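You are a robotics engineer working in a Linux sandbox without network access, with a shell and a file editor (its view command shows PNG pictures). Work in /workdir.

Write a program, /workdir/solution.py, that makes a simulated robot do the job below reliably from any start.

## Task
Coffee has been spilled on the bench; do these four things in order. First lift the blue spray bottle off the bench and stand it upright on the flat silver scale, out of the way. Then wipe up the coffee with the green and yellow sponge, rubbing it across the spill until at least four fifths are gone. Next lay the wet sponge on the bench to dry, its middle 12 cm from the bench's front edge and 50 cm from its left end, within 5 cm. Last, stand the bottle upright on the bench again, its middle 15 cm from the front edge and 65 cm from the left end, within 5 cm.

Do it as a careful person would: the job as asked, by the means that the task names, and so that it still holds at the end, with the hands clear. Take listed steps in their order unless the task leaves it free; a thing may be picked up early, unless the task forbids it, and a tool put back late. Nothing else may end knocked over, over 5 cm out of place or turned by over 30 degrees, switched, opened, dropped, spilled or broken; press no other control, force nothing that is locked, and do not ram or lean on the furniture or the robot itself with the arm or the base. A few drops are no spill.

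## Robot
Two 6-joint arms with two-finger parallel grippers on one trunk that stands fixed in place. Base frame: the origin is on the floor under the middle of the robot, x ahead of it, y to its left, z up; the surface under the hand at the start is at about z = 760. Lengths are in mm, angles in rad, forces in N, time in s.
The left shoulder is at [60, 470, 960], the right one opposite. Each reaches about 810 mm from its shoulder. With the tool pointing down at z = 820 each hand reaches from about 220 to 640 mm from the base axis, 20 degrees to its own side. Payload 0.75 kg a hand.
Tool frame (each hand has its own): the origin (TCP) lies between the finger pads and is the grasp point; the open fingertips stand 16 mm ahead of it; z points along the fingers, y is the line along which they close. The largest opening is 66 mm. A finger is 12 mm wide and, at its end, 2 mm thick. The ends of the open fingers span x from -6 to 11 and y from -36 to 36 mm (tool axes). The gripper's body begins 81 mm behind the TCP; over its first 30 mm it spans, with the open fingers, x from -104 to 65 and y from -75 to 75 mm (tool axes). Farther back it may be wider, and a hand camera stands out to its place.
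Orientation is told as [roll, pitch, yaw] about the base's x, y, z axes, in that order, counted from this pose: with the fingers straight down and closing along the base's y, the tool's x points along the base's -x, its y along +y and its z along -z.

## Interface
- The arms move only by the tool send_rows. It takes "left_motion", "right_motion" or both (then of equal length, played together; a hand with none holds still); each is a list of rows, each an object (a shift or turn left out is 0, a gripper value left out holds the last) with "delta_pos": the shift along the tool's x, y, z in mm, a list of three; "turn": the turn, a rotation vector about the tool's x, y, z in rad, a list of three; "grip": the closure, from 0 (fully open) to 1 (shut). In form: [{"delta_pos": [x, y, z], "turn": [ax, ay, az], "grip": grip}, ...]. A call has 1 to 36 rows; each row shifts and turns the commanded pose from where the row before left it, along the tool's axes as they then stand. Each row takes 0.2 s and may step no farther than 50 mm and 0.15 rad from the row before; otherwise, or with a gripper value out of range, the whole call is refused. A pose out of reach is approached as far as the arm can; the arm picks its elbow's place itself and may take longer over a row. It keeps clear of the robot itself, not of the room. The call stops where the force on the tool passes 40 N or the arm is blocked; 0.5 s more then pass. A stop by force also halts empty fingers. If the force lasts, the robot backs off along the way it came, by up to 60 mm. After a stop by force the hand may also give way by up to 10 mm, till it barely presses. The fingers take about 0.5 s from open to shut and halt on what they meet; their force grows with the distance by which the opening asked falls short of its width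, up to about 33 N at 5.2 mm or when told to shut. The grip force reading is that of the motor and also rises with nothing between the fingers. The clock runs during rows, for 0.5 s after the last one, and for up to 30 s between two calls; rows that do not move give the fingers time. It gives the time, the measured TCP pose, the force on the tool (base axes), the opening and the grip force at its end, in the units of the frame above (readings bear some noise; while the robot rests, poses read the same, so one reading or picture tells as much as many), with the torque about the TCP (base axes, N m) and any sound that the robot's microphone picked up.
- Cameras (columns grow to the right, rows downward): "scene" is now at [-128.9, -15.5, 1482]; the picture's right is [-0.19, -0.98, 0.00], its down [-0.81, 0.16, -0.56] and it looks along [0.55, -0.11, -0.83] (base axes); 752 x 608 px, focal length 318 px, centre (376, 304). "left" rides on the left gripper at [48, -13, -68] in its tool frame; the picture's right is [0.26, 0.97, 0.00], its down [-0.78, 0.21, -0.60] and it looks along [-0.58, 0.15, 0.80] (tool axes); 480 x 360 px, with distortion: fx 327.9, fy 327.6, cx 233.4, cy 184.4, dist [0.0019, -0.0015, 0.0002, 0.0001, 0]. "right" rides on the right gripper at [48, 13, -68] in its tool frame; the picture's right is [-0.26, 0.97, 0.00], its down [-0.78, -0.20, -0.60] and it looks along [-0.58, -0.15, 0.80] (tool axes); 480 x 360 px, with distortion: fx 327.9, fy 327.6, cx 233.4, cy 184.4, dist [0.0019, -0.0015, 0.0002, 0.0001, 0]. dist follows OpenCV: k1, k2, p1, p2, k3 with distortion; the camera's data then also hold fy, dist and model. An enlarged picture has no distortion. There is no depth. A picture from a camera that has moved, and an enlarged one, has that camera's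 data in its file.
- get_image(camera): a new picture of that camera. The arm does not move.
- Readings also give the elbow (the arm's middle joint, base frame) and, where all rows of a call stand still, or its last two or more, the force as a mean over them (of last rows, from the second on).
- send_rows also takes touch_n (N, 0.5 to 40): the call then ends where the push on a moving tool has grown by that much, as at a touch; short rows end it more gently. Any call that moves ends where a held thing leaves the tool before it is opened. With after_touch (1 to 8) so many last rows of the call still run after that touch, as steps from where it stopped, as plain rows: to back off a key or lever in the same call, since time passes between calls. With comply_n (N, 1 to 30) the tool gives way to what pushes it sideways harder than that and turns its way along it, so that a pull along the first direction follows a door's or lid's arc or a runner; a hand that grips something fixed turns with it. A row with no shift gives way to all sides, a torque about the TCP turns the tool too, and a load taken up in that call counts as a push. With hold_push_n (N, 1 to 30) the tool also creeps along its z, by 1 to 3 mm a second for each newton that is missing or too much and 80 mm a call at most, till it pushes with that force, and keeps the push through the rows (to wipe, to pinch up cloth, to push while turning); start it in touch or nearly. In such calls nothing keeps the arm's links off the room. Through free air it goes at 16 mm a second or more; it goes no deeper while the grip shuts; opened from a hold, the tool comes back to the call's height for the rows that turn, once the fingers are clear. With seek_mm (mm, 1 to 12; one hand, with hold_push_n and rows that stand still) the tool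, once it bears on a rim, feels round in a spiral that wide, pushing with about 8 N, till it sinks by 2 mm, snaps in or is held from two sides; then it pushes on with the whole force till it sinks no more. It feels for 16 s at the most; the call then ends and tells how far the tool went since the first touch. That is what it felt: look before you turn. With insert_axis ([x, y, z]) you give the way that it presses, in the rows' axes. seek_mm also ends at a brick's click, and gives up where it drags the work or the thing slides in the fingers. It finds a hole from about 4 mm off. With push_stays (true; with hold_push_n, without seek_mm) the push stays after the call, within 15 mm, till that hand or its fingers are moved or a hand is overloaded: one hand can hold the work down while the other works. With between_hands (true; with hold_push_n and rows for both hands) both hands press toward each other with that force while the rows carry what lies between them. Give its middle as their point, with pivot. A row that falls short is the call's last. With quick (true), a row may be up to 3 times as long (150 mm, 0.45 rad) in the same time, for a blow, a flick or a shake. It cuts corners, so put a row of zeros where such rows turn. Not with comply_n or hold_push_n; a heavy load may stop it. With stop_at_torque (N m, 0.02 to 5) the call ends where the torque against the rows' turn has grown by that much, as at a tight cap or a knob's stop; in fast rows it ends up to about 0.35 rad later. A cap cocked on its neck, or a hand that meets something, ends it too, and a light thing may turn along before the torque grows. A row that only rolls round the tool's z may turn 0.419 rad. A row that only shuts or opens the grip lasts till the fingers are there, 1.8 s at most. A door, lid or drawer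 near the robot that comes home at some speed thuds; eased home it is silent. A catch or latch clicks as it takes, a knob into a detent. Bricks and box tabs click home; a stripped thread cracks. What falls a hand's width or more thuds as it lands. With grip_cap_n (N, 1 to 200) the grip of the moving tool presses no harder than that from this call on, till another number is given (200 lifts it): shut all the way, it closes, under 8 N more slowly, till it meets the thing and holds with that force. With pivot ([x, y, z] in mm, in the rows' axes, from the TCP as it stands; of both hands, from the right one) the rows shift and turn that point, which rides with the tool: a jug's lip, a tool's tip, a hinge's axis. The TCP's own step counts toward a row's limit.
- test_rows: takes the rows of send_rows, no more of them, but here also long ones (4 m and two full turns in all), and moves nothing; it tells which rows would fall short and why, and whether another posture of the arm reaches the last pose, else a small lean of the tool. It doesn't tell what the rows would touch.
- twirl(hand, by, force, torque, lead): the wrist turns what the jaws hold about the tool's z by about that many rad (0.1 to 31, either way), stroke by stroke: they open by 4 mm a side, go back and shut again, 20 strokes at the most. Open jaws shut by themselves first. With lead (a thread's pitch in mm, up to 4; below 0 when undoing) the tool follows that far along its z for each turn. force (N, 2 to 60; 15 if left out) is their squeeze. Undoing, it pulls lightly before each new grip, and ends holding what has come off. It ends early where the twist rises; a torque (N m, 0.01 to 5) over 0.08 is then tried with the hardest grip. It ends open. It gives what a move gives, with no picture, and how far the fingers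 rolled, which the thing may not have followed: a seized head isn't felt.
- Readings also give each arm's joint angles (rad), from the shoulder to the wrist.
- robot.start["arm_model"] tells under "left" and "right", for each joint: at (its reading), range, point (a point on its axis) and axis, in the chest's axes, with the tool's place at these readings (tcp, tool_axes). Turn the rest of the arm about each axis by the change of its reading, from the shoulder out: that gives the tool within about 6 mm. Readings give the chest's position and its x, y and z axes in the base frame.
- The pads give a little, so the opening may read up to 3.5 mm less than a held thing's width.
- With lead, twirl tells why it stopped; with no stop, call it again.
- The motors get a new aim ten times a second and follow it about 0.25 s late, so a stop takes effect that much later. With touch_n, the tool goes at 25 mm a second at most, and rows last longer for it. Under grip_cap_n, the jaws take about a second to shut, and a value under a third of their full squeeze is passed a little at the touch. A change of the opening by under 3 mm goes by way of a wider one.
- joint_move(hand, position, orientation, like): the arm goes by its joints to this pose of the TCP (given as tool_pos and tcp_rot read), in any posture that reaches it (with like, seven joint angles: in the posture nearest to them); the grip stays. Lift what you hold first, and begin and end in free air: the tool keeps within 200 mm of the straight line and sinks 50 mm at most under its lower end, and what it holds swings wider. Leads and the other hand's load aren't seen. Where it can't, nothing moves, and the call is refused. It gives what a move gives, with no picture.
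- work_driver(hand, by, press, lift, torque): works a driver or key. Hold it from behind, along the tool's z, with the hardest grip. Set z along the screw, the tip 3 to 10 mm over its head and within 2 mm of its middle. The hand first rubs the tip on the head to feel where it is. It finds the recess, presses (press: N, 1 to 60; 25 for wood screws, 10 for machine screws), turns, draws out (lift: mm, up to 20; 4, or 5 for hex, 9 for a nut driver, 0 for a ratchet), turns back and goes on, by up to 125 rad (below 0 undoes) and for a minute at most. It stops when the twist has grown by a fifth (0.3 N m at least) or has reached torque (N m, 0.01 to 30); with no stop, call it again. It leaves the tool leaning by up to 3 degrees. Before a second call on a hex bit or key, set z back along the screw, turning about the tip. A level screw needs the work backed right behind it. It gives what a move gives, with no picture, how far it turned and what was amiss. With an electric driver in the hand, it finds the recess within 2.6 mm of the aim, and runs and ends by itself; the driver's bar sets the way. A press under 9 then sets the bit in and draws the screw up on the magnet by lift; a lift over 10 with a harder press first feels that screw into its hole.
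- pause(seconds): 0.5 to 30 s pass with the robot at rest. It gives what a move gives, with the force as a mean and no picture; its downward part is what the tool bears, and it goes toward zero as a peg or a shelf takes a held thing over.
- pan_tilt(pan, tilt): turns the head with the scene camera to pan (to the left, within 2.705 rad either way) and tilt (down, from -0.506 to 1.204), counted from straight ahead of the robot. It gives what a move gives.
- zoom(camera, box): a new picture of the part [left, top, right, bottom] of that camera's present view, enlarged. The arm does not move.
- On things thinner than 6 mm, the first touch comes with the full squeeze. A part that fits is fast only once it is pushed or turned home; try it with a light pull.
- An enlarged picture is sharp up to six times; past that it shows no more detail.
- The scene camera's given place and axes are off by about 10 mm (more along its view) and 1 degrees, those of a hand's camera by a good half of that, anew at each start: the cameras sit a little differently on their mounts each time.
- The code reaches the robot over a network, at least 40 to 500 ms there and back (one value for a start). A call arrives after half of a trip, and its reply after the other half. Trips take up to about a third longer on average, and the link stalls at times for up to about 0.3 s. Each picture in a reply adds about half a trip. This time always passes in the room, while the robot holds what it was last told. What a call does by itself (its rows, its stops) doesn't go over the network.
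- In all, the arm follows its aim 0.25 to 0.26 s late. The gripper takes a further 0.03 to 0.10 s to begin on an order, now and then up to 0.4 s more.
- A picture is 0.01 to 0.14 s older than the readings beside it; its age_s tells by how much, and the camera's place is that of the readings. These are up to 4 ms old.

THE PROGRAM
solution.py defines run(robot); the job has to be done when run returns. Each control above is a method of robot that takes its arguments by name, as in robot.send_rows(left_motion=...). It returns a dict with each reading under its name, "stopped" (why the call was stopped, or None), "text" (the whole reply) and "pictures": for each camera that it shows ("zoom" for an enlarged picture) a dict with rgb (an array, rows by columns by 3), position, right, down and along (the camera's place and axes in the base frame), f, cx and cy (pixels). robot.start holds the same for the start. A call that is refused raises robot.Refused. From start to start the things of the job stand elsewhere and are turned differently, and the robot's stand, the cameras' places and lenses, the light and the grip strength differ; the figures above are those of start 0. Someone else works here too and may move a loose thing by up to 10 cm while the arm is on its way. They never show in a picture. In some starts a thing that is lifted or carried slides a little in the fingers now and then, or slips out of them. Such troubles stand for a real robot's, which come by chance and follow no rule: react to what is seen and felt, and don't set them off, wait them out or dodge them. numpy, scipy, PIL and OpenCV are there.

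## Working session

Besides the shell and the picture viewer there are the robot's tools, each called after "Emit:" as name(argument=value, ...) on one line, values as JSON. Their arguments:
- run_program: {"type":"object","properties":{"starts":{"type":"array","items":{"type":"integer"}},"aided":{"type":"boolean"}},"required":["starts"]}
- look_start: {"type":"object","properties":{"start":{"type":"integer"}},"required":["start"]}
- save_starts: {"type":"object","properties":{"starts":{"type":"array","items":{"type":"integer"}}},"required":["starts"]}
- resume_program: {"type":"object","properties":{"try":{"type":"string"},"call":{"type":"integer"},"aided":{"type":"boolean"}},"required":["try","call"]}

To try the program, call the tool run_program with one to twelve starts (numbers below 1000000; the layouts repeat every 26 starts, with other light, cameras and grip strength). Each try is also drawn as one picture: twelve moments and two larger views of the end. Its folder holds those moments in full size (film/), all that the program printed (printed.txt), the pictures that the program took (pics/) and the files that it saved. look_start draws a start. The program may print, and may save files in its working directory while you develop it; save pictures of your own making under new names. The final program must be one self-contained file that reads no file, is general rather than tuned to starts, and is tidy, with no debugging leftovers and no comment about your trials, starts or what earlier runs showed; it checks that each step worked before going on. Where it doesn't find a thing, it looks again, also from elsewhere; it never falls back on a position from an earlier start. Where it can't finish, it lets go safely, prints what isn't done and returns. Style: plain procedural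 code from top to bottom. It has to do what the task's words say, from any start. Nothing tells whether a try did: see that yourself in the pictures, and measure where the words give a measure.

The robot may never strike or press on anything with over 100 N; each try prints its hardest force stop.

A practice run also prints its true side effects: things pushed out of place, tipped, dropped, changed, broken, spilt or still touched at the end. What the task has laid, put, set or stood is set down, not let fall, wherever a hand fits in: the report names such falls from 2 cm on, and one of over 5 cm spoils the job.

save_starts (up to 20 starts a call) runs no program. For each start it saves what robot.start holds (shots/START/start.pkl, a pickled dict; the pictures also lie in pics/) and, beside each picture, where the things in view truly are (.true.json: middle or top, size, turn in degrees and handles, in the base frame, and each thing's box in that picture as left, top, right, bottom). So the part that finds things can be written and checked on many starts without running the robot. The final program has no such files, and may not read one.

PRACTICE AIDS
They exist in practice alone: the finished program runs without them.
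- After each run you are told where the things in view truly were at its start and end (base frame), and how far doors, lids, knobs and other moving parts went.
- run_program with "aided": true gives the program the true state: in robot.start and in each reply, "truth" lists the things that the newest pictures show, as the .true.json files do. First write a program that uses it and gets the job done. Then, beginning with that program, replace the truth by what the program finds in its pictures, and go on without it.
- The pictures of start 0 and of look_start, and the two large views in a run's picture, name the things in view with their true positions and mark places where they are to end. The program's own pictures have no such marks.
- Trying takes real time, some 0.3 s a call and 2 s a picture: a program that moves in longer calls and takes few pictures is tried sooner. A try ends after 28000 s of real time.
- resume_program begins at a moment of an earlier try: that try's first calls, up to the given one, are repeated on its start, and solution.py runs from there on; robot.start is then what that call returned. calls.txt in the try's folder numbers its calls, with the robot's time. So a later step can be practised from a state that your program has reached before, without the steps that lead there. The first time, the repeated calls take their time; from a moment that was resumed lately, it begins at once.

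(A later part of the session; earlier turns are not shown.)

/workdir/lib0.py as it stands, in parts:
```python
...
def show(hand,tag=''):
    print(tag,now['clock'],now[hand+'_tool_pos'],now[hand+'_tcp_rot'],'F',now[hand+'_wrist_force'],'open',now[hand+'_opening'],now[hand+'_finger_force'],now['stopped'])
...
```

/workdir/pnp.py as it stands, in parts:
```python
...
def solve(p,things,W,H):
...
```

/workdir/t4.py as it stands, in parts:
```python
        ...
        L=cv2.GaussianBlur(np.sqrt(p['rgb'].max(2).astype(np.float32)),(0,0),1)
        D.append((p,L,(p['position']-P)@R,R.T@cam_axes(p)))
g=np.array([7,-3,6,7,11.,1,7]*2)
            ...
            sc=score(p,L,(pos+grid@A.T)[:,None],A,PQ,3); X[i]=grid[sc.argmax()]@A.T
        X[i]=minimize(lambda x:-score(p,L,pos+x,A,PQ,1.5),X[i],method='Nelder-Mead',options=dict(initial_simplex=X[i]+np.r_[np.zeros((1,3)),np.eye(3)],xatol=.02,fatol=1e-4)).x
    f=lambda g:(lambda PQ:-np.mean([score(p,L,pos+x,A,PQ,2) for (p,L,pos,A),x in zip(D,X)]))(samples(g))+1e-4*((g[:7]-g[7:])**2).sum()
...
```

View /workdir/pics/a.png

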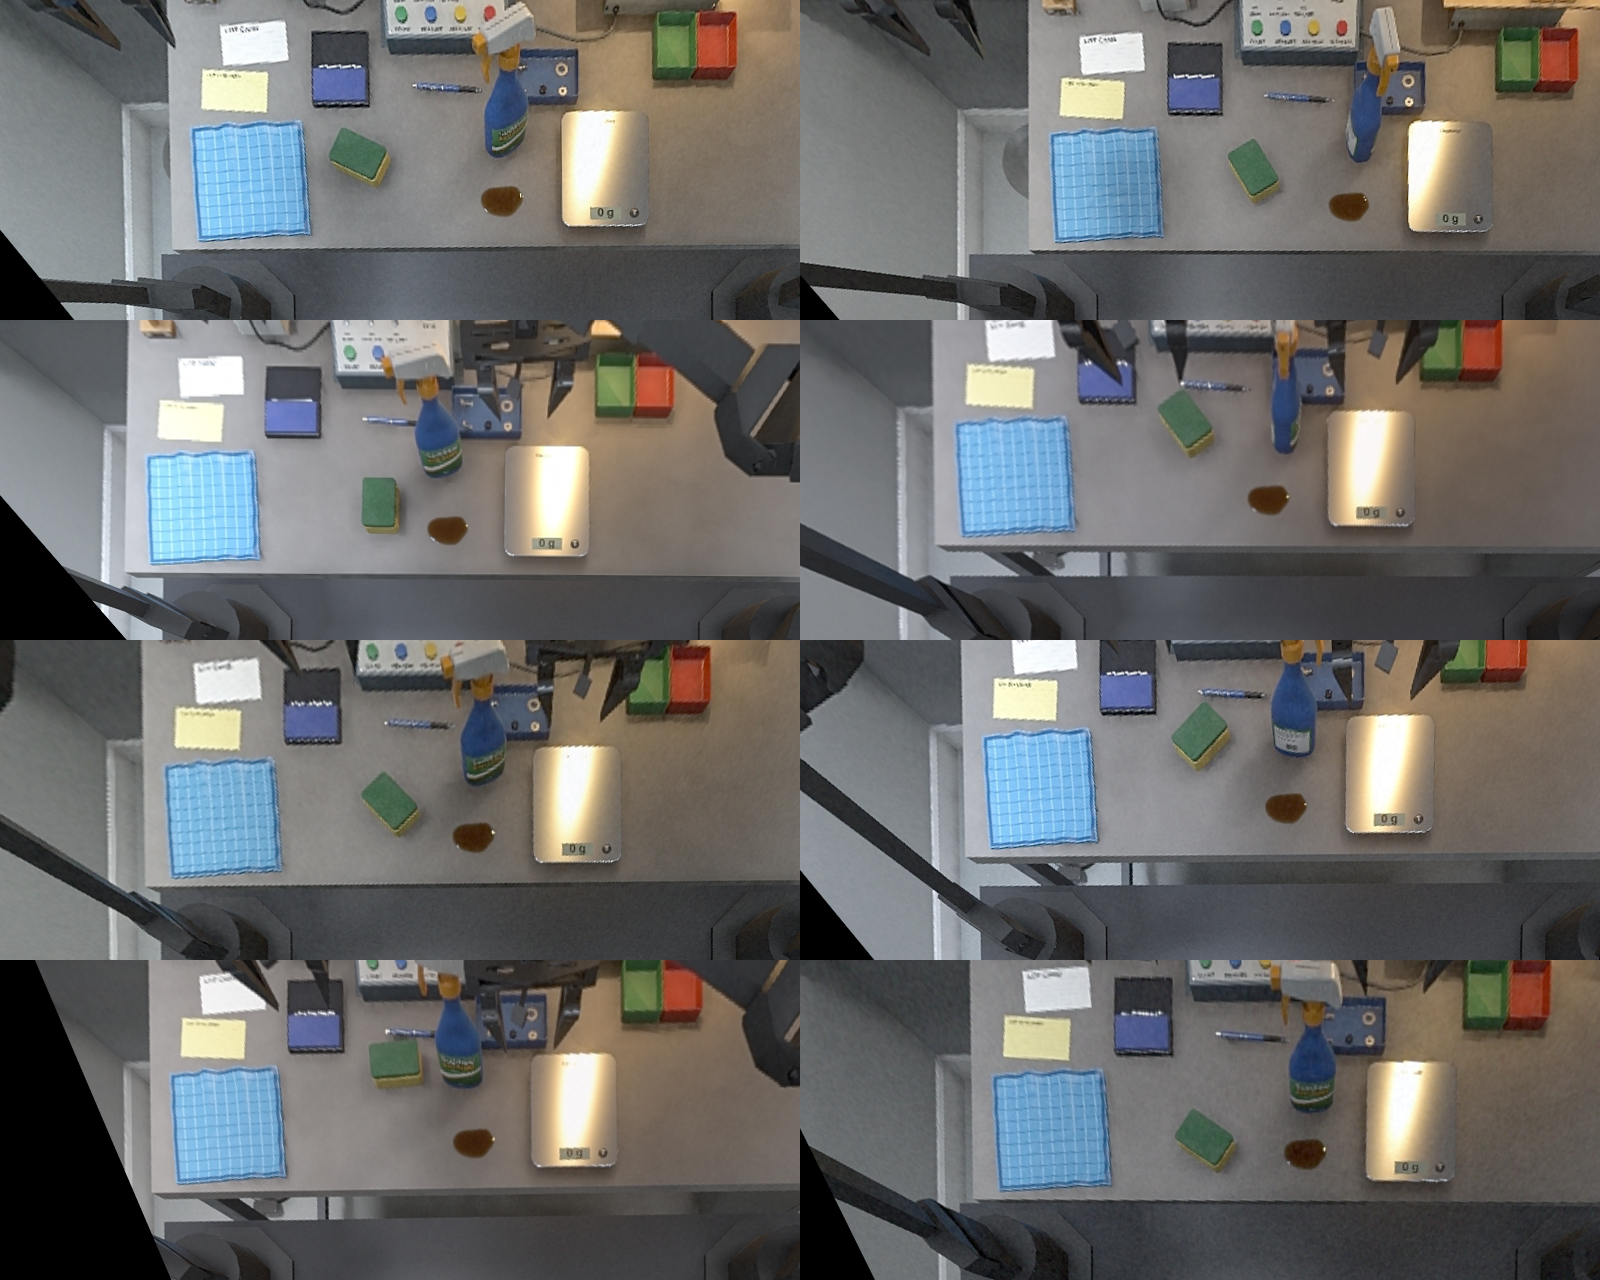

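```bash
mkdir -p /workdir/src; cd /workdir; cat > src/a_head.py <<'E'
"""Stand a spray bottle on the scale, wipe up a coffee spill, then put sponge and bottle in their places.

Lengths are in mm, angles in rad, all in the base frame unless a name says otherwise.
A pose is a position and a rotation matrix.
"""
import itertools

import cv2
import numpy as np
from scipy.ndimage import map_coordinates
from scipy.optimize import minimize
from scipy.spatial.transform import Rotation

# The task: places as (from the bench's front edge, from its left end).
SPONGE_PLACE = (120.0, 500.0)
BOTTLE_PLACE = (150.0, 650.0)

# The things.
BENCH_Z = 760.0
SCALE_TOP_Z = BENCH_Z + 18.0
SCALE_HALF = np.array([110.0, 85.0])
PAN_BEHIND_MIDDLE = 18.0
SPONGE_HALF = np.array([45.0, 30.0])
SPONGE_HEIGHT = 32.0

# The robot.
UP = np.array([0.0, 0.0, 1.0])
TOOL_DOWN = np.diag([-1.0, 1.0, -1.0])
SHOULDER = {"left": np.array([60.0, 470.0, 960.0]), "right": np.array([60.0, -470.0, 960.0])}
PARK = {"left": np.array([310.0, 450.0, 1070.0]), "right": np.array([310.0, -500.0, 1070.0])}
UPPER_ARM, FOREARM, WRIST_TO_TCP = 306.0, 300.0, 200.0
FULL_OPENING = 66.0
# Outline of one open finger in the tool frame, as the hand camera sees it.
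FINGER_OUTLINE = np.array([[14.2, 45.3, -14], [7.2, 34.6, 16], [7.0, 33.3, 16], [-2.8, 33.3, 16], [-12.0, 35.4, -14]])

readings = {}
known = {}


E
cat > src/b_vision.py <<'E'
# ---------------------------------------------------------------- geometry

def about_z(angle):
    return Rotation.from_euler("z", angle).as_matrix()


def heading_of(vector):
    return float(np.arctan2(vector[1], vector[0]))


def wrap(angle):
    return (angle + np.pi) % (2 * np.pi) - np.pi


def camera_axes(pic):
    return np.array([pic["right"], pic["down"], pic["along"]]).T


def to_pixels(pic, in_camera):
    depth = np.maximum(in_camera[..., 2:], 5.0)
    return (pic["cx"], pic["cy"]) + pic["f"] * in_camera[..., :2] / depth


def project(pic, points):
    return to_pixels(pic, (np.asarray(points, float) - pic["position"]) @ camera_axes(pic))


def grid(x_range, y_range, step, z):
    """Points of a level plane; rows run along x, columns along y."""
    x, y = np.meshgrid(np.arange(*x_range, step), np.arange(*y_range, step), indexing="ij")
    return np.dstack([x, y, np.full(x.shape, z)])


def sample(pic, image, points):
    """Values of an image of this picture where the points (rows by columns by 3) show."""
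    pixels = project(pic, points).astype(np.float32)
    return cv2.remap(image, pixels[..., 0], pixels[..., 1], cv2.INTER_LINEAR)


# ---------------------------------------------------------------- colours and shapes

def ramp(value, zero, one):
    return np.clip((value - zero) / (one - zero), 0, 1)


def colour_maps(pic):
    """How strongly each pixel has each colour of interest, from 0 to 1."""
    if "colours" not in pic:
        smooth = cv2.GaussianBlur(pic["rgb"].astype(np.float32) / 255, (0, 0), 0.7)
        hue, sat, val = cv2.split(cv2.cvtColor(smooth, cv2.COLOR_RGB2HSV))
        lit = ramp(val, 0.04, 0.09)
        blue = ramp(hue, 195, 205) * ramp(hue, 255, 240) * ramp(sat, 0.35, 0.65) * lit
        green = ramp(hue, 70, 95) * ramp(hue, 185, 170) * ramp(sat, 0.15, 0.35) * lit
        pic["colours"] = {
            "orange": ramp(hue, 8, 16) * ramp(hue, 48, 42) * ramp(sat, 0.55, 0.8) * ramp(val, 0.08, 0.16),
            "yellow": ramp(hue, 24, 34) * ramp(hue, 95, 70) * ramp(sat, 0.4, 0.6) * lit,
            "brown": ramp(hue, 2, 10) * ramp(hue, 50, 42) * ramp(sat, 0.45, 0.7) * lit,
            "green": green,
            "blue": blue,
            "blue or green": np.minimum(blue + green, 1),
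            "log": np.log(smooth.mean(axis=2) + 0.03),
        }
    return pic["colours"]


def oval(half_x, half_y, z, power=1.0):
    angle = np.linspace(0, 2 * np.pi, 20, endpoint=False)
    unit = np.c_[np.cos(angle), np.sin(angle)]
    return np.c_[np.sign(unit) * abs(unit) ** power * (half_x, half_y), np.full(len(angle), z)]


def slab(outline_xz, half_y):
    return np.array([[x, y, z] for x, z in outline_xz for y in (-half_y, half_y)], float)


def rounded_block(half, radius, z_low, z_high):
    angle = np.radians(np.arange(7.5, 360, 15))
    unit = np.c_[np.cos(angle), np.sin(angle)]
    outline = np.sign(unit) * (half - radius) + unit * radius
    return np.array([[x, y, z] for x, y in outline for z in (z_low, z_high)])


# Each thing is a set of convex parts with their share of two colours. Its origin is the middle of
# its underside and z points up; x points along the bottle's nozzle and along the sponge's length.
BOTTLE = {
    "colours": ("orange", "blue or green"),
    "weights": (1.0, 0.5),
    "pivot": np.array([0.0, 0.0, 190.0]),
    "yaws": np.radians(np.arange(0, 360, 30)),
    "parts": [
        ((0, 0.8), np.r_[oval(41, 26, 4, 0.8), oval(41, 26, 86, 0.8)]),
        ((0, 1), np.r_[oval(41, 26, 86, 0.8), oval(27, 19, 115), oval(12, 12, 142)]),
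        ((0, 1), np.r_[oval(12, 12, 142), oval(12, 12, 164)]),
        ((1, 0), np.r_[oval(16, 16, 164), oval(16, 16, 183)]),
        ((1, 0), np.r_[oval(10, 10, 183), oval(10, 10, 196)]),
        ((0, 0), slab([(-38, 194), (0, 194), (45, 203), (45, 224), (-27, 225)], 11.6)),
        ((0, 0), slab([(-41, 186), (-35, 186), (-18, 194), (-27, 225)], 11.6)),
        ((1, 0), slab([(45, 206), (58, 206), (58, 221), (45, 221)], 7.5)),
        ((1, 0), slab([(32, 203), (38, 203), (46.7, 176.5), (40.7, 176.5)], 6.4)),
        ((1, 0), slab([(39.6, 156), (43.8, 156), (46.7, 176.5), (40.7, 176.5)], 6.4)),
    ],
}
SPONGE = {
    "colours": ("green", "yellow"),
    "weights": (1.0, 0.5),
    "pivot": np.array([0.0, 0.0, SPONGE_HEIGHT]),
    "yaws": np.radians(np.arange(0, 180, 30)),
    "parts": [
        ((0, 1), rounded_block(SPONGE_HALF, 8, 0, 25)),
        ((1, 0), rounded_block(SPONGE_HALF - 0.5, 8, 25, SPONGE_HEIGHT - 0.5)),
    ],
}


# ---------------------------------------------------------------- fitting a shape to a picture

def outlines(pic, thing, pos, rot):
    """The parts' outlines in the picture with their colours, farthest first."""
    axes = camera_axes(pic)
    parts = [(colour, (points @ rot.T + pos - pic["position"]) @ axes) for colour, points in thing["parts"]]
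    parts.sort(key=lambda part: -np.linalg.norm(part[1], axis=1).min())
    return [(colour, cv2.convexHull(to_pixels(pic, points).astype(np.float32))[:, 0]) for colour, points in parts]


def cut_window(pic, thing, pos, rot, size):
    """The colour maps around the thing, scaled so that it spans about `size` pixels."""
    corners = np.vstack([outline for _, outline in outlines(pic, thing, pos, rot)])
    limit = np.array(pic["rgb"].shape[1::-1])
    low, high = np.clip(corners.min(axis=0), 0, limit), np.clip(corners.max(axis=0), 0, limit)
    span = max((high - low).max(), 20.0)
    low = np.clip(low - 0.35 * span, 0, limit - 8).astype(int)
    high = np.clip(high + 0.35 * span, low + 8, limit).astype(int)
    shape = np.maximum((high - low) * size / span, 4).astype(int)
    maps = colour_maps(pic)
    layers = [maps[name] for name in thing["colours"]] + [pic.get("unhidden", np.ones_like(maps["log"]))]
    cut = cv2.resize(np.dstack(layers)[low[1]:high[1], low[0]:high[0]], tuple(shape), interpolation=cv2.INTER_AREA)
    return {"low": low, "scale": shape / (high - low), "seen": cut[..., :2], "unhidden": cut[..., 2:]}


def draw(pic, thing, pos, rot, window):
    """The colour maps that the thing would give in the window."""
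    rows, columns = window["seen"].shape[:2]
    canvas = np.zeros((3 * rows, 3 * columns, 3), np.uint8)
    for colour, outline in outlines(pic, thing, pos, rot):
        corners = (outline + 0.5 - window["low"]) * 3 * window["scale"] - 0.5
        cv2.fillConvexPoly(canvas, np.round(16 * corners).astype(np.int32), (255 * colour[0], 255 * colour[1], 0), 8, 4)
    return cv2.resize(canvas, (columns, rows), interpolation=cv2.INTER_AREA)[..., :2].astype(np.float32) / 255


def nudged(thing, pos, rot, change):
    """The pose shifted by change[:3] and turned about the thing's pivot by change[3:] / 50."""
    turned = Rotation.from_rotvec(change[3:] / 50).as_matrix() @ rot
    return pos + change[:3] + (rot - turned) @ thing["pivot"], turned


def refine(pic, thing, pos, rot, free, size, blur, rounds=8):
    """Gauss-Newton steps on the free ones of the six pose numbers; gives the pose and its misfit."""
    window = cut_window(pic, thing, pos, rot, size)
    weight = window["unhidden"] * np.float32(thing["weights"])
    distance = np.linalg.norm(pos + rot @ thing["pivot"] - pic["position"])
    steps = np.eye(6)[list(free)] * 0.7 * distance / (pic["f"] * window["scale"][0])

    def misfit(change):
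        drawn = draw(pic, thing, *nudged(thing, pos, rot, change), window)
        return np.r_[cv2.GaussianBlur((drawn - window["seen"]) * weight, (0, 0), blur).ravel(), 0.01 * change]

    change = np.zeros(6)
    error = misfit(change)
    for _ in range(rounds):
        slopes = np.array([misfit(change + step) - misfit(change - step) for step in steps]) / 2
        stride = -np.linalg.solve(slopes @ slopes.T, slopes @ error) @ steps
        trials = [(misfit(change + share * stride), share) for share in (2.0, 1.0, 0.4)]
        better, share = min(trials, key=lambda trial: trial[0] @ trial[0])
        if better @ better > 0.9999 * (error @ error):
            break
        change, error = change + share * stride, better
    return nudged(thing, pos, rot, change)


def agreement(pic, thing, pos, rot):
    """For each of the thing's two colours, the share of its expected area that shows that colour."""
    window = cut_window(pic, thing, pos, rot, 100)
    drawn = draw(pic, thing, pos, rot, window) * window["unhidden"]
    return np.minimum(drawn, window["seen"]).sum(axis=(0, 1)) / (drawn.sum(axis=(0, 1)) + 10)


def fit_standing(pic, thing, pos):
    """Pose of a thing that stands level at the height of pos, somewhere near it, at any yaw."""
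    fits = [refine(pic, thing, pos, about_z(yaw), (0, 1, 5), 36, 1.5, 5) for yaw in thing["yaws"]]
    fits.sort(key=lambda fit: -agreement(pic, thing, *fit) @ thing["weights"])
    fits = [refine(pic, thing, *fit, (0, 1, 5), 110, 1.0) for fit in fits[:3]]
    return max(fits, key=lambda fit: agreement(pic, thing, *fit) @ thing["weights"])


def peaks(score, points, count, apart):
    """The places of the highest scores, some way apart."""
    score, found = score.copy(), []
    while len(found) < count and score.max() > 0.1:
        found.append(points[np.unravel_index(score.argmax(), score.shape)])
        score[np.linalg.norm(points - found[-1], axis=2) < apart] = 0
    return found


def bottle_candidates(pic):
    """Places where something blue stands up under something orange."""
    maps = colour_maps(pic)
    points = grid((200, 640), (-480, 480), 5.0, BENCH_Z)
    blue = np.mean([sample(pic, maps["blue"], points + z * UP) for z in range(90, 151, 10)], axis=0)
    orange = cv2.blur(sample(pic, maps["orange"], points + 178 * UP), (9, 7))
    return peaks(cv2.blur(blue, (5, 3)) * ramp(orange, 0, 0.4), points, 3, 60)


def sponge_candidates(pic):
    """Places of sponge-sized green patches, those with yellow beside them first."""
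    maps = colour_maps(pic)
    points = grid((200, 660), (-480, 560), 5.0, BENCH_Z)
    green = cv2.blur(sample(pic, maps["green"], points + SPONGE_HEIGHT * UP), (13, 13))
    yellow = cv2.blur(sample(pic, maps["yellow"], points + 12 * UP), (19, 19))
    return peaks(green * (0.4 + 0.6 * ramp(yellow, 0, 0.08)), points, 3, 70)


# ---------------------------------------------------------------- bench, scale, spill and fingers in a picture

def front_edge(pic):
    """A point of the bench's front edge and the bench's heading: the farthest long light-over-dark line."""
    log = colour_maps(pic)["log"]
    points = grid((120, 400), (-300, 450), 2.0, BENCH_Z)
    headings = np.arange(-0.15, 0.151, 0.004)
    scores = []
    for heading in headings:
        view = sample(pic, log, points @ about_z(heading).T)
        scores.append(np.clip(view[2:] - view[:-2], -0.05, 0.25).mean(axis=1))
    scores = np.array(scores)
    best = scores.max(axis=0)
    strong = np.flatnonzero(best > max(0.6 * best.max(), 0.07))
    if len(strong) == 0:
        return None
    near = strong[strong > strong.max() - 5]
    row = near[best[near].argmax()]
    heading = headings[scores[:, row].argmax()]
    return about_z(heading) @ (points[row + 1, 0, 0], 0, BENCH_Z), heading


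def left_corner(pic, edge_point, heading):
    """The bench's front left corner: where the dark front face ends and an edge runs off backward."""
    maps = colour_maps(pic)
    points = grid((-16, 360), (200, 1000), 2.0, 0.0)
    placed = points @ about_z(heading).T + edge_point
    view = sample(pic, maps["log"], placed)
    inside = sample(pic, np.ones_like(maps["log"]), placed) > 0.999
    contrast = view[10:14].mean(axis=0) - view[3:8].min(axis=0)
    typical = np.median(contrast[:100])
    end = int(np.cumsum(np.clip(contrast / typical, 0, 1) - 0.45).argmax())
    if end + 20 >= view.shape[1] or not inside[8, end + 20]:
        return None
    plain = inside & (cv2.dilate(sample(pic, maps["blue"], placed), np.ones((1, 7))) < 0.1)
    step = np.minimum(abs(view[:, 2:] - view[:, :-2]), 0.12) * plain[:, 1:-1]
    rows = np.arange(12, len(view))
    lines = [(step[rows, np.clip(np.round(column + slope * (rows - 8)).astype(int), 0, step.shape[1] - 1)].mean(), column)
             for column in range(end - 8, end + 7) for slope in np.arange(-0.04, 0.041, 0.005)]
    strength, column = max(lines)
    return placed[8, column + 1] if strength > 0.035 else None


def scale_outline(pic, heading):
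    """Middle, yaw and clearness of the light, uncoloured rectangle of the scale's size."""
    maps = colour_maps(pic)
    points = grid((-330, 330), (-560, 560), 2.5, 0.0)
    half_x, half_y = np.round(SCALE_HALF / 2.5).astype(int)
    best = (-1.0, None, None)
    for yaw in heading + np.radians(np.arange(-44, 45, 2)):
        placed = points @ about_z(yaw).T + (400, -100, SCALE_TOP_Z)
        view = sample(pic, maps["log"], placed)
        along_x = np.roll(view, -1, 0) - np.roll(view, 1, 0)
        along_y = np.roll(view, -1, 1) - np.roll(view, 1, 1)
        sides = []
        for sign in (1, -1):
            across = cv2.dilate(cv2.blur(np.clip(sign * along_x, -0.1, 0.25), (2 * half_y - 11, 1)), np.ones((3, 1)))
            lengthwise = cv2.dilate(cv2.blur(np.clip(sign * along_y, -0.1, 0.25), (1, 2 * half_x - 11)), np.ones((1, 3)))
            sides += [np.roll(across, sign * half_x, 0), np.roll(lengthwise, sign * half_y, 1)]
        coloured = cv2.blur(sample(pic, maps["blue"], placed), (2 * half_y, 2 * half_x))
        score = cv2.GaussianBlur(np.mean(sides, axis=0) / 0.25 - ramp(coloured, 0.25, 0.5), (0, 0), 0.8)
        score[(placed[..., 0] < 230) | (placed[..., 0] > 600)] = -1
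        index = np.unravel_index(score.argmax(), score.shape)
        if score[index] > best[0]:
            best = (float(score[index]), placed[index], yaw)
    return best[1], best[2], best[0]


def finger_score(pics, offsets, gap):
    """How well the fingers' outline lies on dark-to-light edges if the camera sits off by each offset."""
    share = np.linspace(0.1, 0.9, 14)[:, None]
    starts, ends = [], []
    for side, (first, second) in itertools.product((1, -1), ((0, 1), (2, 3), (2, 3), (3, 4))):
        a, b = FINGER_OUTLINE[[first, second][::side]] * (1, side, 1)
        starts.append(a + (b - a) * share)
        ends.append(a + (b - a) * (share + 0.01))
    total = 0.0
    for pic in pics:
        here, ahead = (project(pic, np.vstack(points) - offsets[:, None]) for points in (starts, ends))
        along = (ahead - here) / np.linalg.norm(ahead - here, axis=-1, keepdims=True)
        inward = gap * along[..., ::-1] * (1, -1)
        outer, inner = (map_coordinates(pic["level"], np.moveaxis(at[..., ::-1], -1, 0), order=1, mode="nearest")
                        for at in (here - inward, here + inward))
        total = total + np.tanh((outer - inner) / 4).mean(axis=-1)
    return total / len(pics)


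def mount_offset(pics):
    """How far a hand camera sits from its stated place, from pictures (in the tool frame) of the open fingers."""
    across = np.arange(-18, 18.1, 1.5)
    offsets = np.array(list(itertools.product(across, across, np.arange(-16, 17, 4.0)))) @ camera_axes(pics[0]).T
    first = offsets[finger_score(pics, offsets, 3.5).argmax()]
    for gap in (3.0, 1.5):
        first = minimize(lambda offset: -finger_score(pics, offset[None], gap)[0], first, method="Nelder-Mead",
                         options={"initial_simplex": first + np.eye(4, 3, -1), "xatol": 0.03, "fatol": 1e-4}).x
    return first


E
cat > t6.py <<'E'
import pickle,json,sys,time
exec(open('src/a_head.py').read()+open('src/b_vision.py').read())
np.set_printoptions(precision=0,suppress=True,linewidth=170)
for s in map(int,sys.argv[1:]):
    d=pickle.load(open(f'shots/{s}/start.pkl','rb')); p=d['pictures']['scene']
    T={}
    for c in ('scene','left','right'):
        for t in json.load(open(f'shots/{s}/pics/000_{c}.true.json'))['things']: T.setdefault(t['name'],t)
    t0=time.time()
    sc=np.array(T['flat digital scale']['centre']); corner=sc[:2]+[-140,850]
    e,h=front_edge(p); c=left_corner(p,e,h); m,yaw,q=scale_outline(p,h)
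    t1=time.time()
    out=f"{s} h {np.degrees(h):.1f} edge {e[0]-corner[0]:.0f} corner {None if c is None else c[:2]-corner} scale {m[:2]-sc[:2]} {np.degrees(yaw):.0f} q {q:.2f}"
    b=T['glass cleaner bottle']; cs=bottle_candidates(p); pos,rot=fit_standing(p,BOTTLE,cs[0])
    out+=f" | B {len(cs)} {(pos+8.5*rot[:,0]-b['centre'])[:2]} yaw {np.degrees(wrap(heading_of(rot[:,0])-np.radians(b['yaw']+180))):.0f} {agreement(p,BOTTLE,pos,rot)*100}"
    b=T['bench sponge']; cs=sponge_candidates(p); pos,rot=fit_standing(p,SPONGE,cs[0])
    out+=f" | S {len(cs)} {(pos-b['centre'])[:2]} {agreement(p,SPONGE,pos,rot)*100} t {t1-t0:.1f} {time.time()-t1:.1f}"
    print(out)
E
python3 t6.py $(seq 0 25)
```

```text
0 h -0.3 edge -0 corner None scale [-4. -5.] -0 q 0.68 | B 1 [ 0. -8.] yaw 3 [56. 58.] | S 3 [ 244. -630.] [98. 20.] t 1.1 1.1
1 h -0.8 edge -0 corner None scale [-3. -7.] -1 q 0.70 | B 1 [ 6. -9.] yaw -3 [53. 62.] | S 3 [ 210. -576.] [78. 29.] t 1.1 1.1
2 h -0.3 edge -10 corner [-5.  3.] scale [-12.  10.] -0 q 0.87 | B 1 [-12.   3.] yaw 0 [46. 59.] | S 3 [-10.   5.] [97. 23.] t 1.1 0.9
3 h -0.1 edge -2 corner [-1. 24.] scale [-3.  8.] -0 q 0.79 | B 1 [2. 8.] yaw -4 [60. 66.] | S 3 [ 1. 13.] [97. 47.] t 1.1 0.8Traceback (most recent call last):
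  File "/workdir/t6.py", line 14, in <module>
    b=T['glass cleaner bottle']; cs=bottle_candidates(p); pos,rot=fit_standing(p,BOTTLE,cs[0])
                                                                                        ~~^^^
IndexError: list index out of range
```

```bash
cd /workdir; cat > t7.py <<'E'
import pickle,json,sys,time
exec(open('src/a_head.py').read()+open('src/b_vision.py').read())
ims=[]
for s in (0,1,3,4,8,14,17,22,24,2,10,13):
    d=pickle.load(open(f'shots/{s}/start.pkl','rb')); p=d['pictures']['scene']
    T={t['name']:t for t in json.load(open(f'shots/{s}/pics/000_scene.true.json'))['things']}
    c=np.array(T['bench front']['top'])+[-190,1000,0]
    pts=grid((c[0]-60,c[0]+400),(c[1]-110,c[1]+110),1.5,760)
    im=sample(p,p['rgb'],pts)[::-1,::-1,::-1]
    ims.append((255*(im/255.)**.7).astype(np.uint8))
cv2.imwrite('pics/a.png',cv2.resize(np.vstack([np.hstack(ims[:6]),np.hstack(ims[6:])]),None,fx=1.5,fy=1.5))
E
python3 t7.py
```

```text
(no output)
```

View /workdir/pics/a.png

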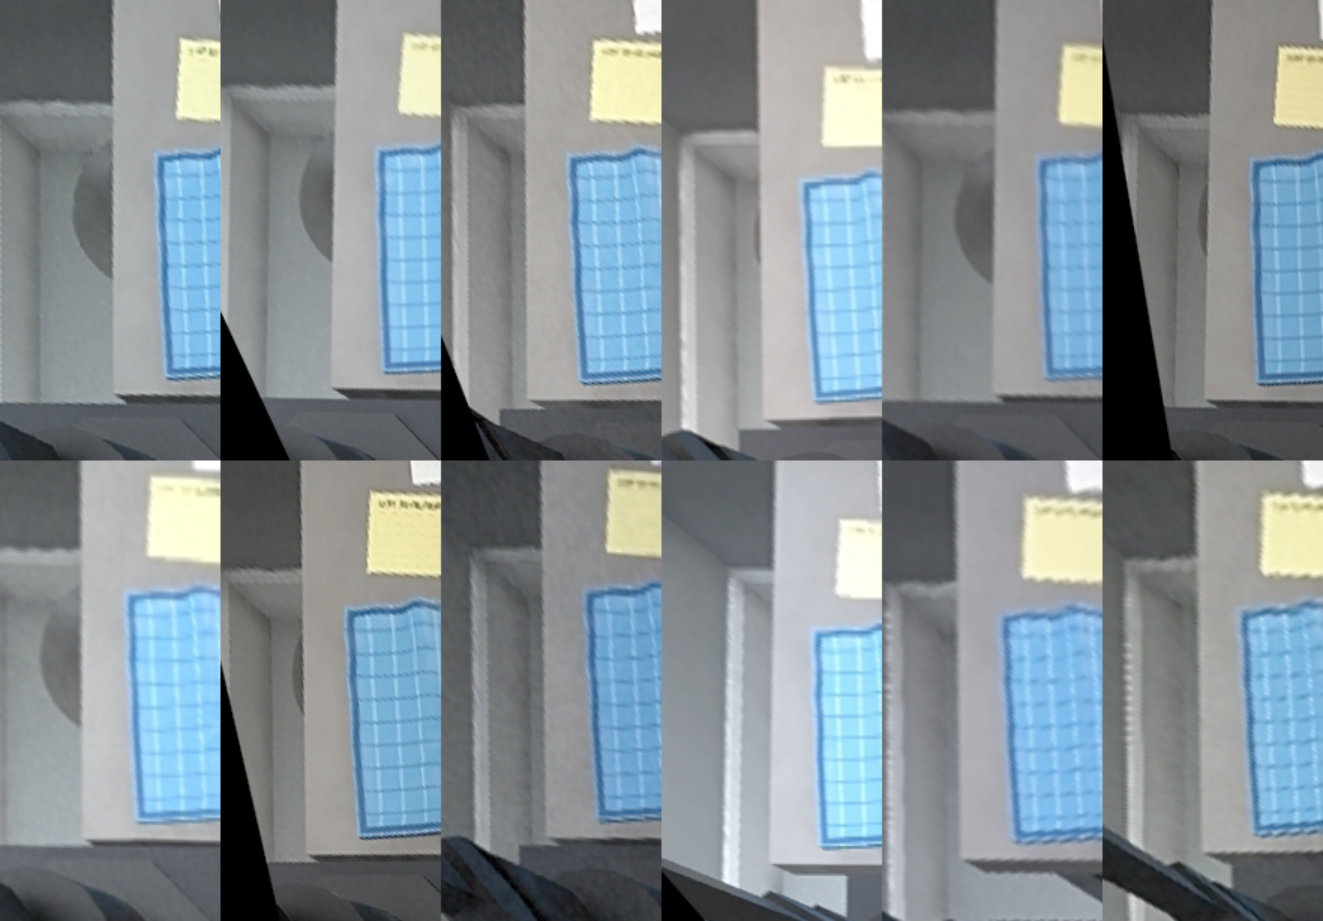

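```bash
cd /workdir; python3 - <<'E'
s=open('src/b_vision.py').read()
a=s.index('def front_edge(pic):'); b=s.index('def scale_outline')
s=s[:a]+'''def innermost_edge(pic, start, outward, length, width):
    """The first long, straight step from light to dark on the way outward from start, at bench height.

    Gives the middle of that line and its turn from square to `outward`, or None.
    """
    maps = colour_maps(pic)
    usable = cv2.erode(np.float32(maps["blue"] < 0.15), np.ones((5, 5)))
    points = grid((0, width), (-length / 2, length / 2), 2.0, 0.0)
    turns = np.arange(-0.12, 0.121, 0.004)
    scores = []
    for turn in turns:
        sheared = points - points[..., 1:2] * (np.tan(turn), 0, 0)
        placed = sheared @ about_z(outward).T + start
        view, valid = sample(pic, maps["log"], placed), sample(pic, usable, placed) > 0.99
        scores.append((np.clip(view[:-3] - view[3:], -0.15, 0.15) * valid[:-3] * valid[3:]).mean(axis=1))
    scores = np.array(scores)
    best = cv2.GaussianBlur(scores, (3, 3), 0).max(axis=0)
    strong = np.flatnonzero(best > max(0.6 * best.max(), 0.045))
    if len(strong) == 0:
        return None
    row = strong[0] + best[strong[0]:strong[0] + 6].argmax()
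    turn = turns[cv2.GaussianBlur(scores, (3, 3), 0)[:, row].argmax()]
    return start + about_z(outward) @ (points[row, 0, 0] + 3, 0, 0), turn


def bench_edges(pic):
    """A point of the bench's front edge, a point of its left end and the heading square to the front edge."""
    front = innermost_edge(pic, np.array([420.0, 50.0, BENCH_Z]), np.pi, 800, 300)
    if front is None:
        return None
    point, heading = front
    end = innermost_edge(pic, point + about_z(heading) @ (250, 250, 0), heading + np.pi / 2, 480, 650)
    return None if end is None else (point, end[0], heading, end[1])


'''+s[b:]
s=s.replace('''orange = cv2.blur(sample(pic, maps["orange"], points + 178 * UP), (9, 7))
    return peaks(cv2.blur(blue, (5, 3)) * ramp(orange, 0, 0.4), points, 3, 60)''','''orange = cv2.blur(cv2.dilate(sample(pic, maps["orange"], points + 178 * UP), np.ones((5, 5))), (7, 7))
    return peaks(cv2.blur(blue, (5, 3)) * (0.2 + 0.8 * orange), points, 4, 60)''')
s=s.replace('''    yellow = cv2.blur(sample(pic, maps["yellow"], points + 12 * UP), (19, 19))
    return peaks(green * (0.4 + 0.6 * ramp(yellow, 0, 0.08)), points, 3, 70)''','''    return peaks(green * (1 - points[..., 0] / 1200), points, 4, 70)''').replace("green patches, those with yellow beside them first","green patches, nearer ones first")
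open('src/b_vision.py','w').write(s)
s=open('t6.py').read()
s=s.replace("e,h=front_edge(p); c=left_corner(p,e,h);","e,c,h,h2=bench_edges(p);").replace("corner {None if c is None else c[:2]-corner}","end {c[1]-corner[1]:.0f} {np.degrees(h2):.1f}")
open('t6.py','w').write(s)
E
python3 t6.py $(seq 0 25)
```

```text
0 h -0.5 edge 1 end -3 0.5 scale [-2. -5.] -0 q 0.69 | B 4 [ 0. -8.] yaw 3 [58. 58.] | S 4 [ 2. -5.] [99. 32.] t 2.0 0.9
1 h -0.9 edge 3 end -5 -0.2 scale [-3. -7.] -1 q 0.70 | B 4 [ 6. -9.] yaw -3 [53. 62.] | S 4 [ 7. -4.] [99. 31.] t 1.5 0.6
2 h -0.2 edge -9 end -2 -0.7 scale [-12.  10.] -0 q 0.87 | B 4 [-12.   3.] yaw 0 [46. 59.] | S 4 [-10.   5.] [97. 23.] t 1.4 0.6
3 h -0.2 edge -1 end 26 0.7 scale [-0.  8.] -0 q 0.79 | B 4 [2. 8.] yaw -4 [60. 66.] | S 4 [ 1. 13.] [97. 47.] t 1.5 0.6
4 h 1.1 edge -7 end 12 -0.2 scale [-3.  7.] 1 q 0.79 | B 4 [-2.  9.] yaw -7 [22. 73.] | S 4 [-11.  11.] [94. 41.] t 1.5 0.5
5 h 0.5 edge 7 end 11 0.7 scale [11. -3.] 0 q 0.74 | B 4 [11. -2.] yaw 1 [59. 67.] | S 4 [7. 3.] [100.  32.] t 1.4 0.6
6 h 0.0 edge 3 end -3 0.2 scale [ 2. -8.] 0 q 0.69 | B 4 [  6. -11.] yaw 2 [58. 63.] | S 4 [ 4. -5.] [100.  29.] t 1.3 0.5
7 h 0.0 edge 3 end -9 0.0 scale [0. 2.] 0 q 0.69 | B 4 [-2. -3.] yaw -6 [62. 68.] | S 3 [ 1. -4.] [98. 29.] t 1.7 0.9
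8 h -0.9 edge -3 end -3 0.5 scale [-13.   6.] -1 q 0.66 | B 4 [-8. -2.] yaw 2 [52. 46.] | S 4 [-2. -2.] [94. 24.] t 1.5 0.5
9 h -0.7 edge 5 end 12 1.1 scale [-1. 13.] -1 q 0.74 | B 4 [ 0. 11.] yaw 0 [44. 68.] | S 2 [ 3. 10.] [97. 23.] t 1.8 0.9
10 h -0.2 edge -1 end 34 0.7 scale [-0. 12.] -0 q 0.80 | B 4 [ 5. 14.] yaw 4 [53. 64.] | S 2 [ 4. 19.] [92. 33.] t 1.7 0.6
11 h -2.3 edge -17 end -19 -0.9 scale [-32. -12.] -2 q 0.69 | B 4 [-22. -21.] yaw -1 [55. 58.] | S 4 [-13. -19.] [93. 32.] t 1.3 0.5
12 h 0.7 edge -21 end 20 -0.2 scale [-18.  17.] 1 q 0.69 | B 4 [-15.  16.] yaw 4 [50. 58.] | S 4 [-21.  17.] [98. 27.] t 1.3 0.8
13 h 0.5 edge 15 end 15 0.5 scale [18.  2.] 0 q 0.83 | B 4 [21.  6.] yaw -1 [60. 64.] | S 4 [15.  9.] [98. 27.] t 1.5 0.5
14 h -0.9 edge -9 end 3 -0.2 scale [-15.  -4.] -1 q 0.74 | B 4 [-7. -6.] yaw -6 [68. 61.] | S 4 [-7. -3.] [98. 46.] t 1.3 0.6
15 h 0.5 edge 21 end -25 0.5 scale [ 28. -24.] -2 q 0.79 | B 4 [ 27. -18.] yaw 1 [49. 62.] | S 2 [ 25. -18.] [97. 42.] t 1.3 0.5
16 h -0.5 edge -9 end -31 -0.9 scale [-11. -27.] -0 q 0.78 | B 4 [ -4. -23.] yaw -1 [61. 59.] | S 4 [ -7. -22.] [96. 38.] t 1.3 0.6
17 h -0.7 edge 13 end 28 0.7 scale [10. 13.] -1 q 0.66 | B 4 [15.  5.] yaw -5 [55. 46.] | S 4 [17. 14.] [99. 20.] t 1.3 0.6
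18 h 0.7 edge -5 end 2 0.2 scale [-4.  8.] 1 q 0.86 | B 4 [-8.  7.] yaw -7 [51. 62.] | S 4 [-8.  6.] [85. 54.] t 1.4 0.9
19 h 0.2 edge -1 end -8 -0.5 scale [  3. -10.] 0 q 0.92 | B 4 [18. -5.] yaw 164 [30. 69.] | S 2 [-0. -6.] [98. 31.] t 1.6 0.5
20 h -1.4 edge 17 end -13 0.7 scale [ 12. -22.] -1 q 0.74 | B 4 [ 20. -22.] yaw 4 [63. 61.] | S 2 [ 23. -19.] [98. 34.] t 1.4 0.6
21 h 0.9 edge 17 end 11 0.7 scale [22.  2.] 1 q 0.79 | B 4 [20.  5.] yaw 6 [66. 61.] | S 4 [17.  6.] [99. 32.] t 1.4 0.5
22 h 0.2 edge 9 end 28 0.7 scale [13.  7.] 0 q 0.71 | B 4 [21.  7.] yaw 4 [41. 62.] | S 4 [12. 14.] [99. 51.] t 1.3 0.6
23 h 0.5 edge -21 end -1 -0.7 scale [-22.  10.] 0 q 0.74 | B 4 [-24.   6.] yaw 4 [44. 62.] | S 3 [-25.   3.] [96. 32.] t 1.4 0.6
24 h -0.2 edge 19 end 8 0.9 scale [ 23. -14.] -2 q 0.63 | B 4 [29. -7.] yaw -4 [61. 68.] | S 4 [23. -3.] [99. 23.] t 1.3 0.5
25 h 0.2 edge 5 end 18 0.7 scale [10. -5.] 0 q 0.85 | B 4 [15.  7.] yaw -78 [44. 64.] | S 4 [8. 2.] [99. 35.] t 1.3 0.9
```

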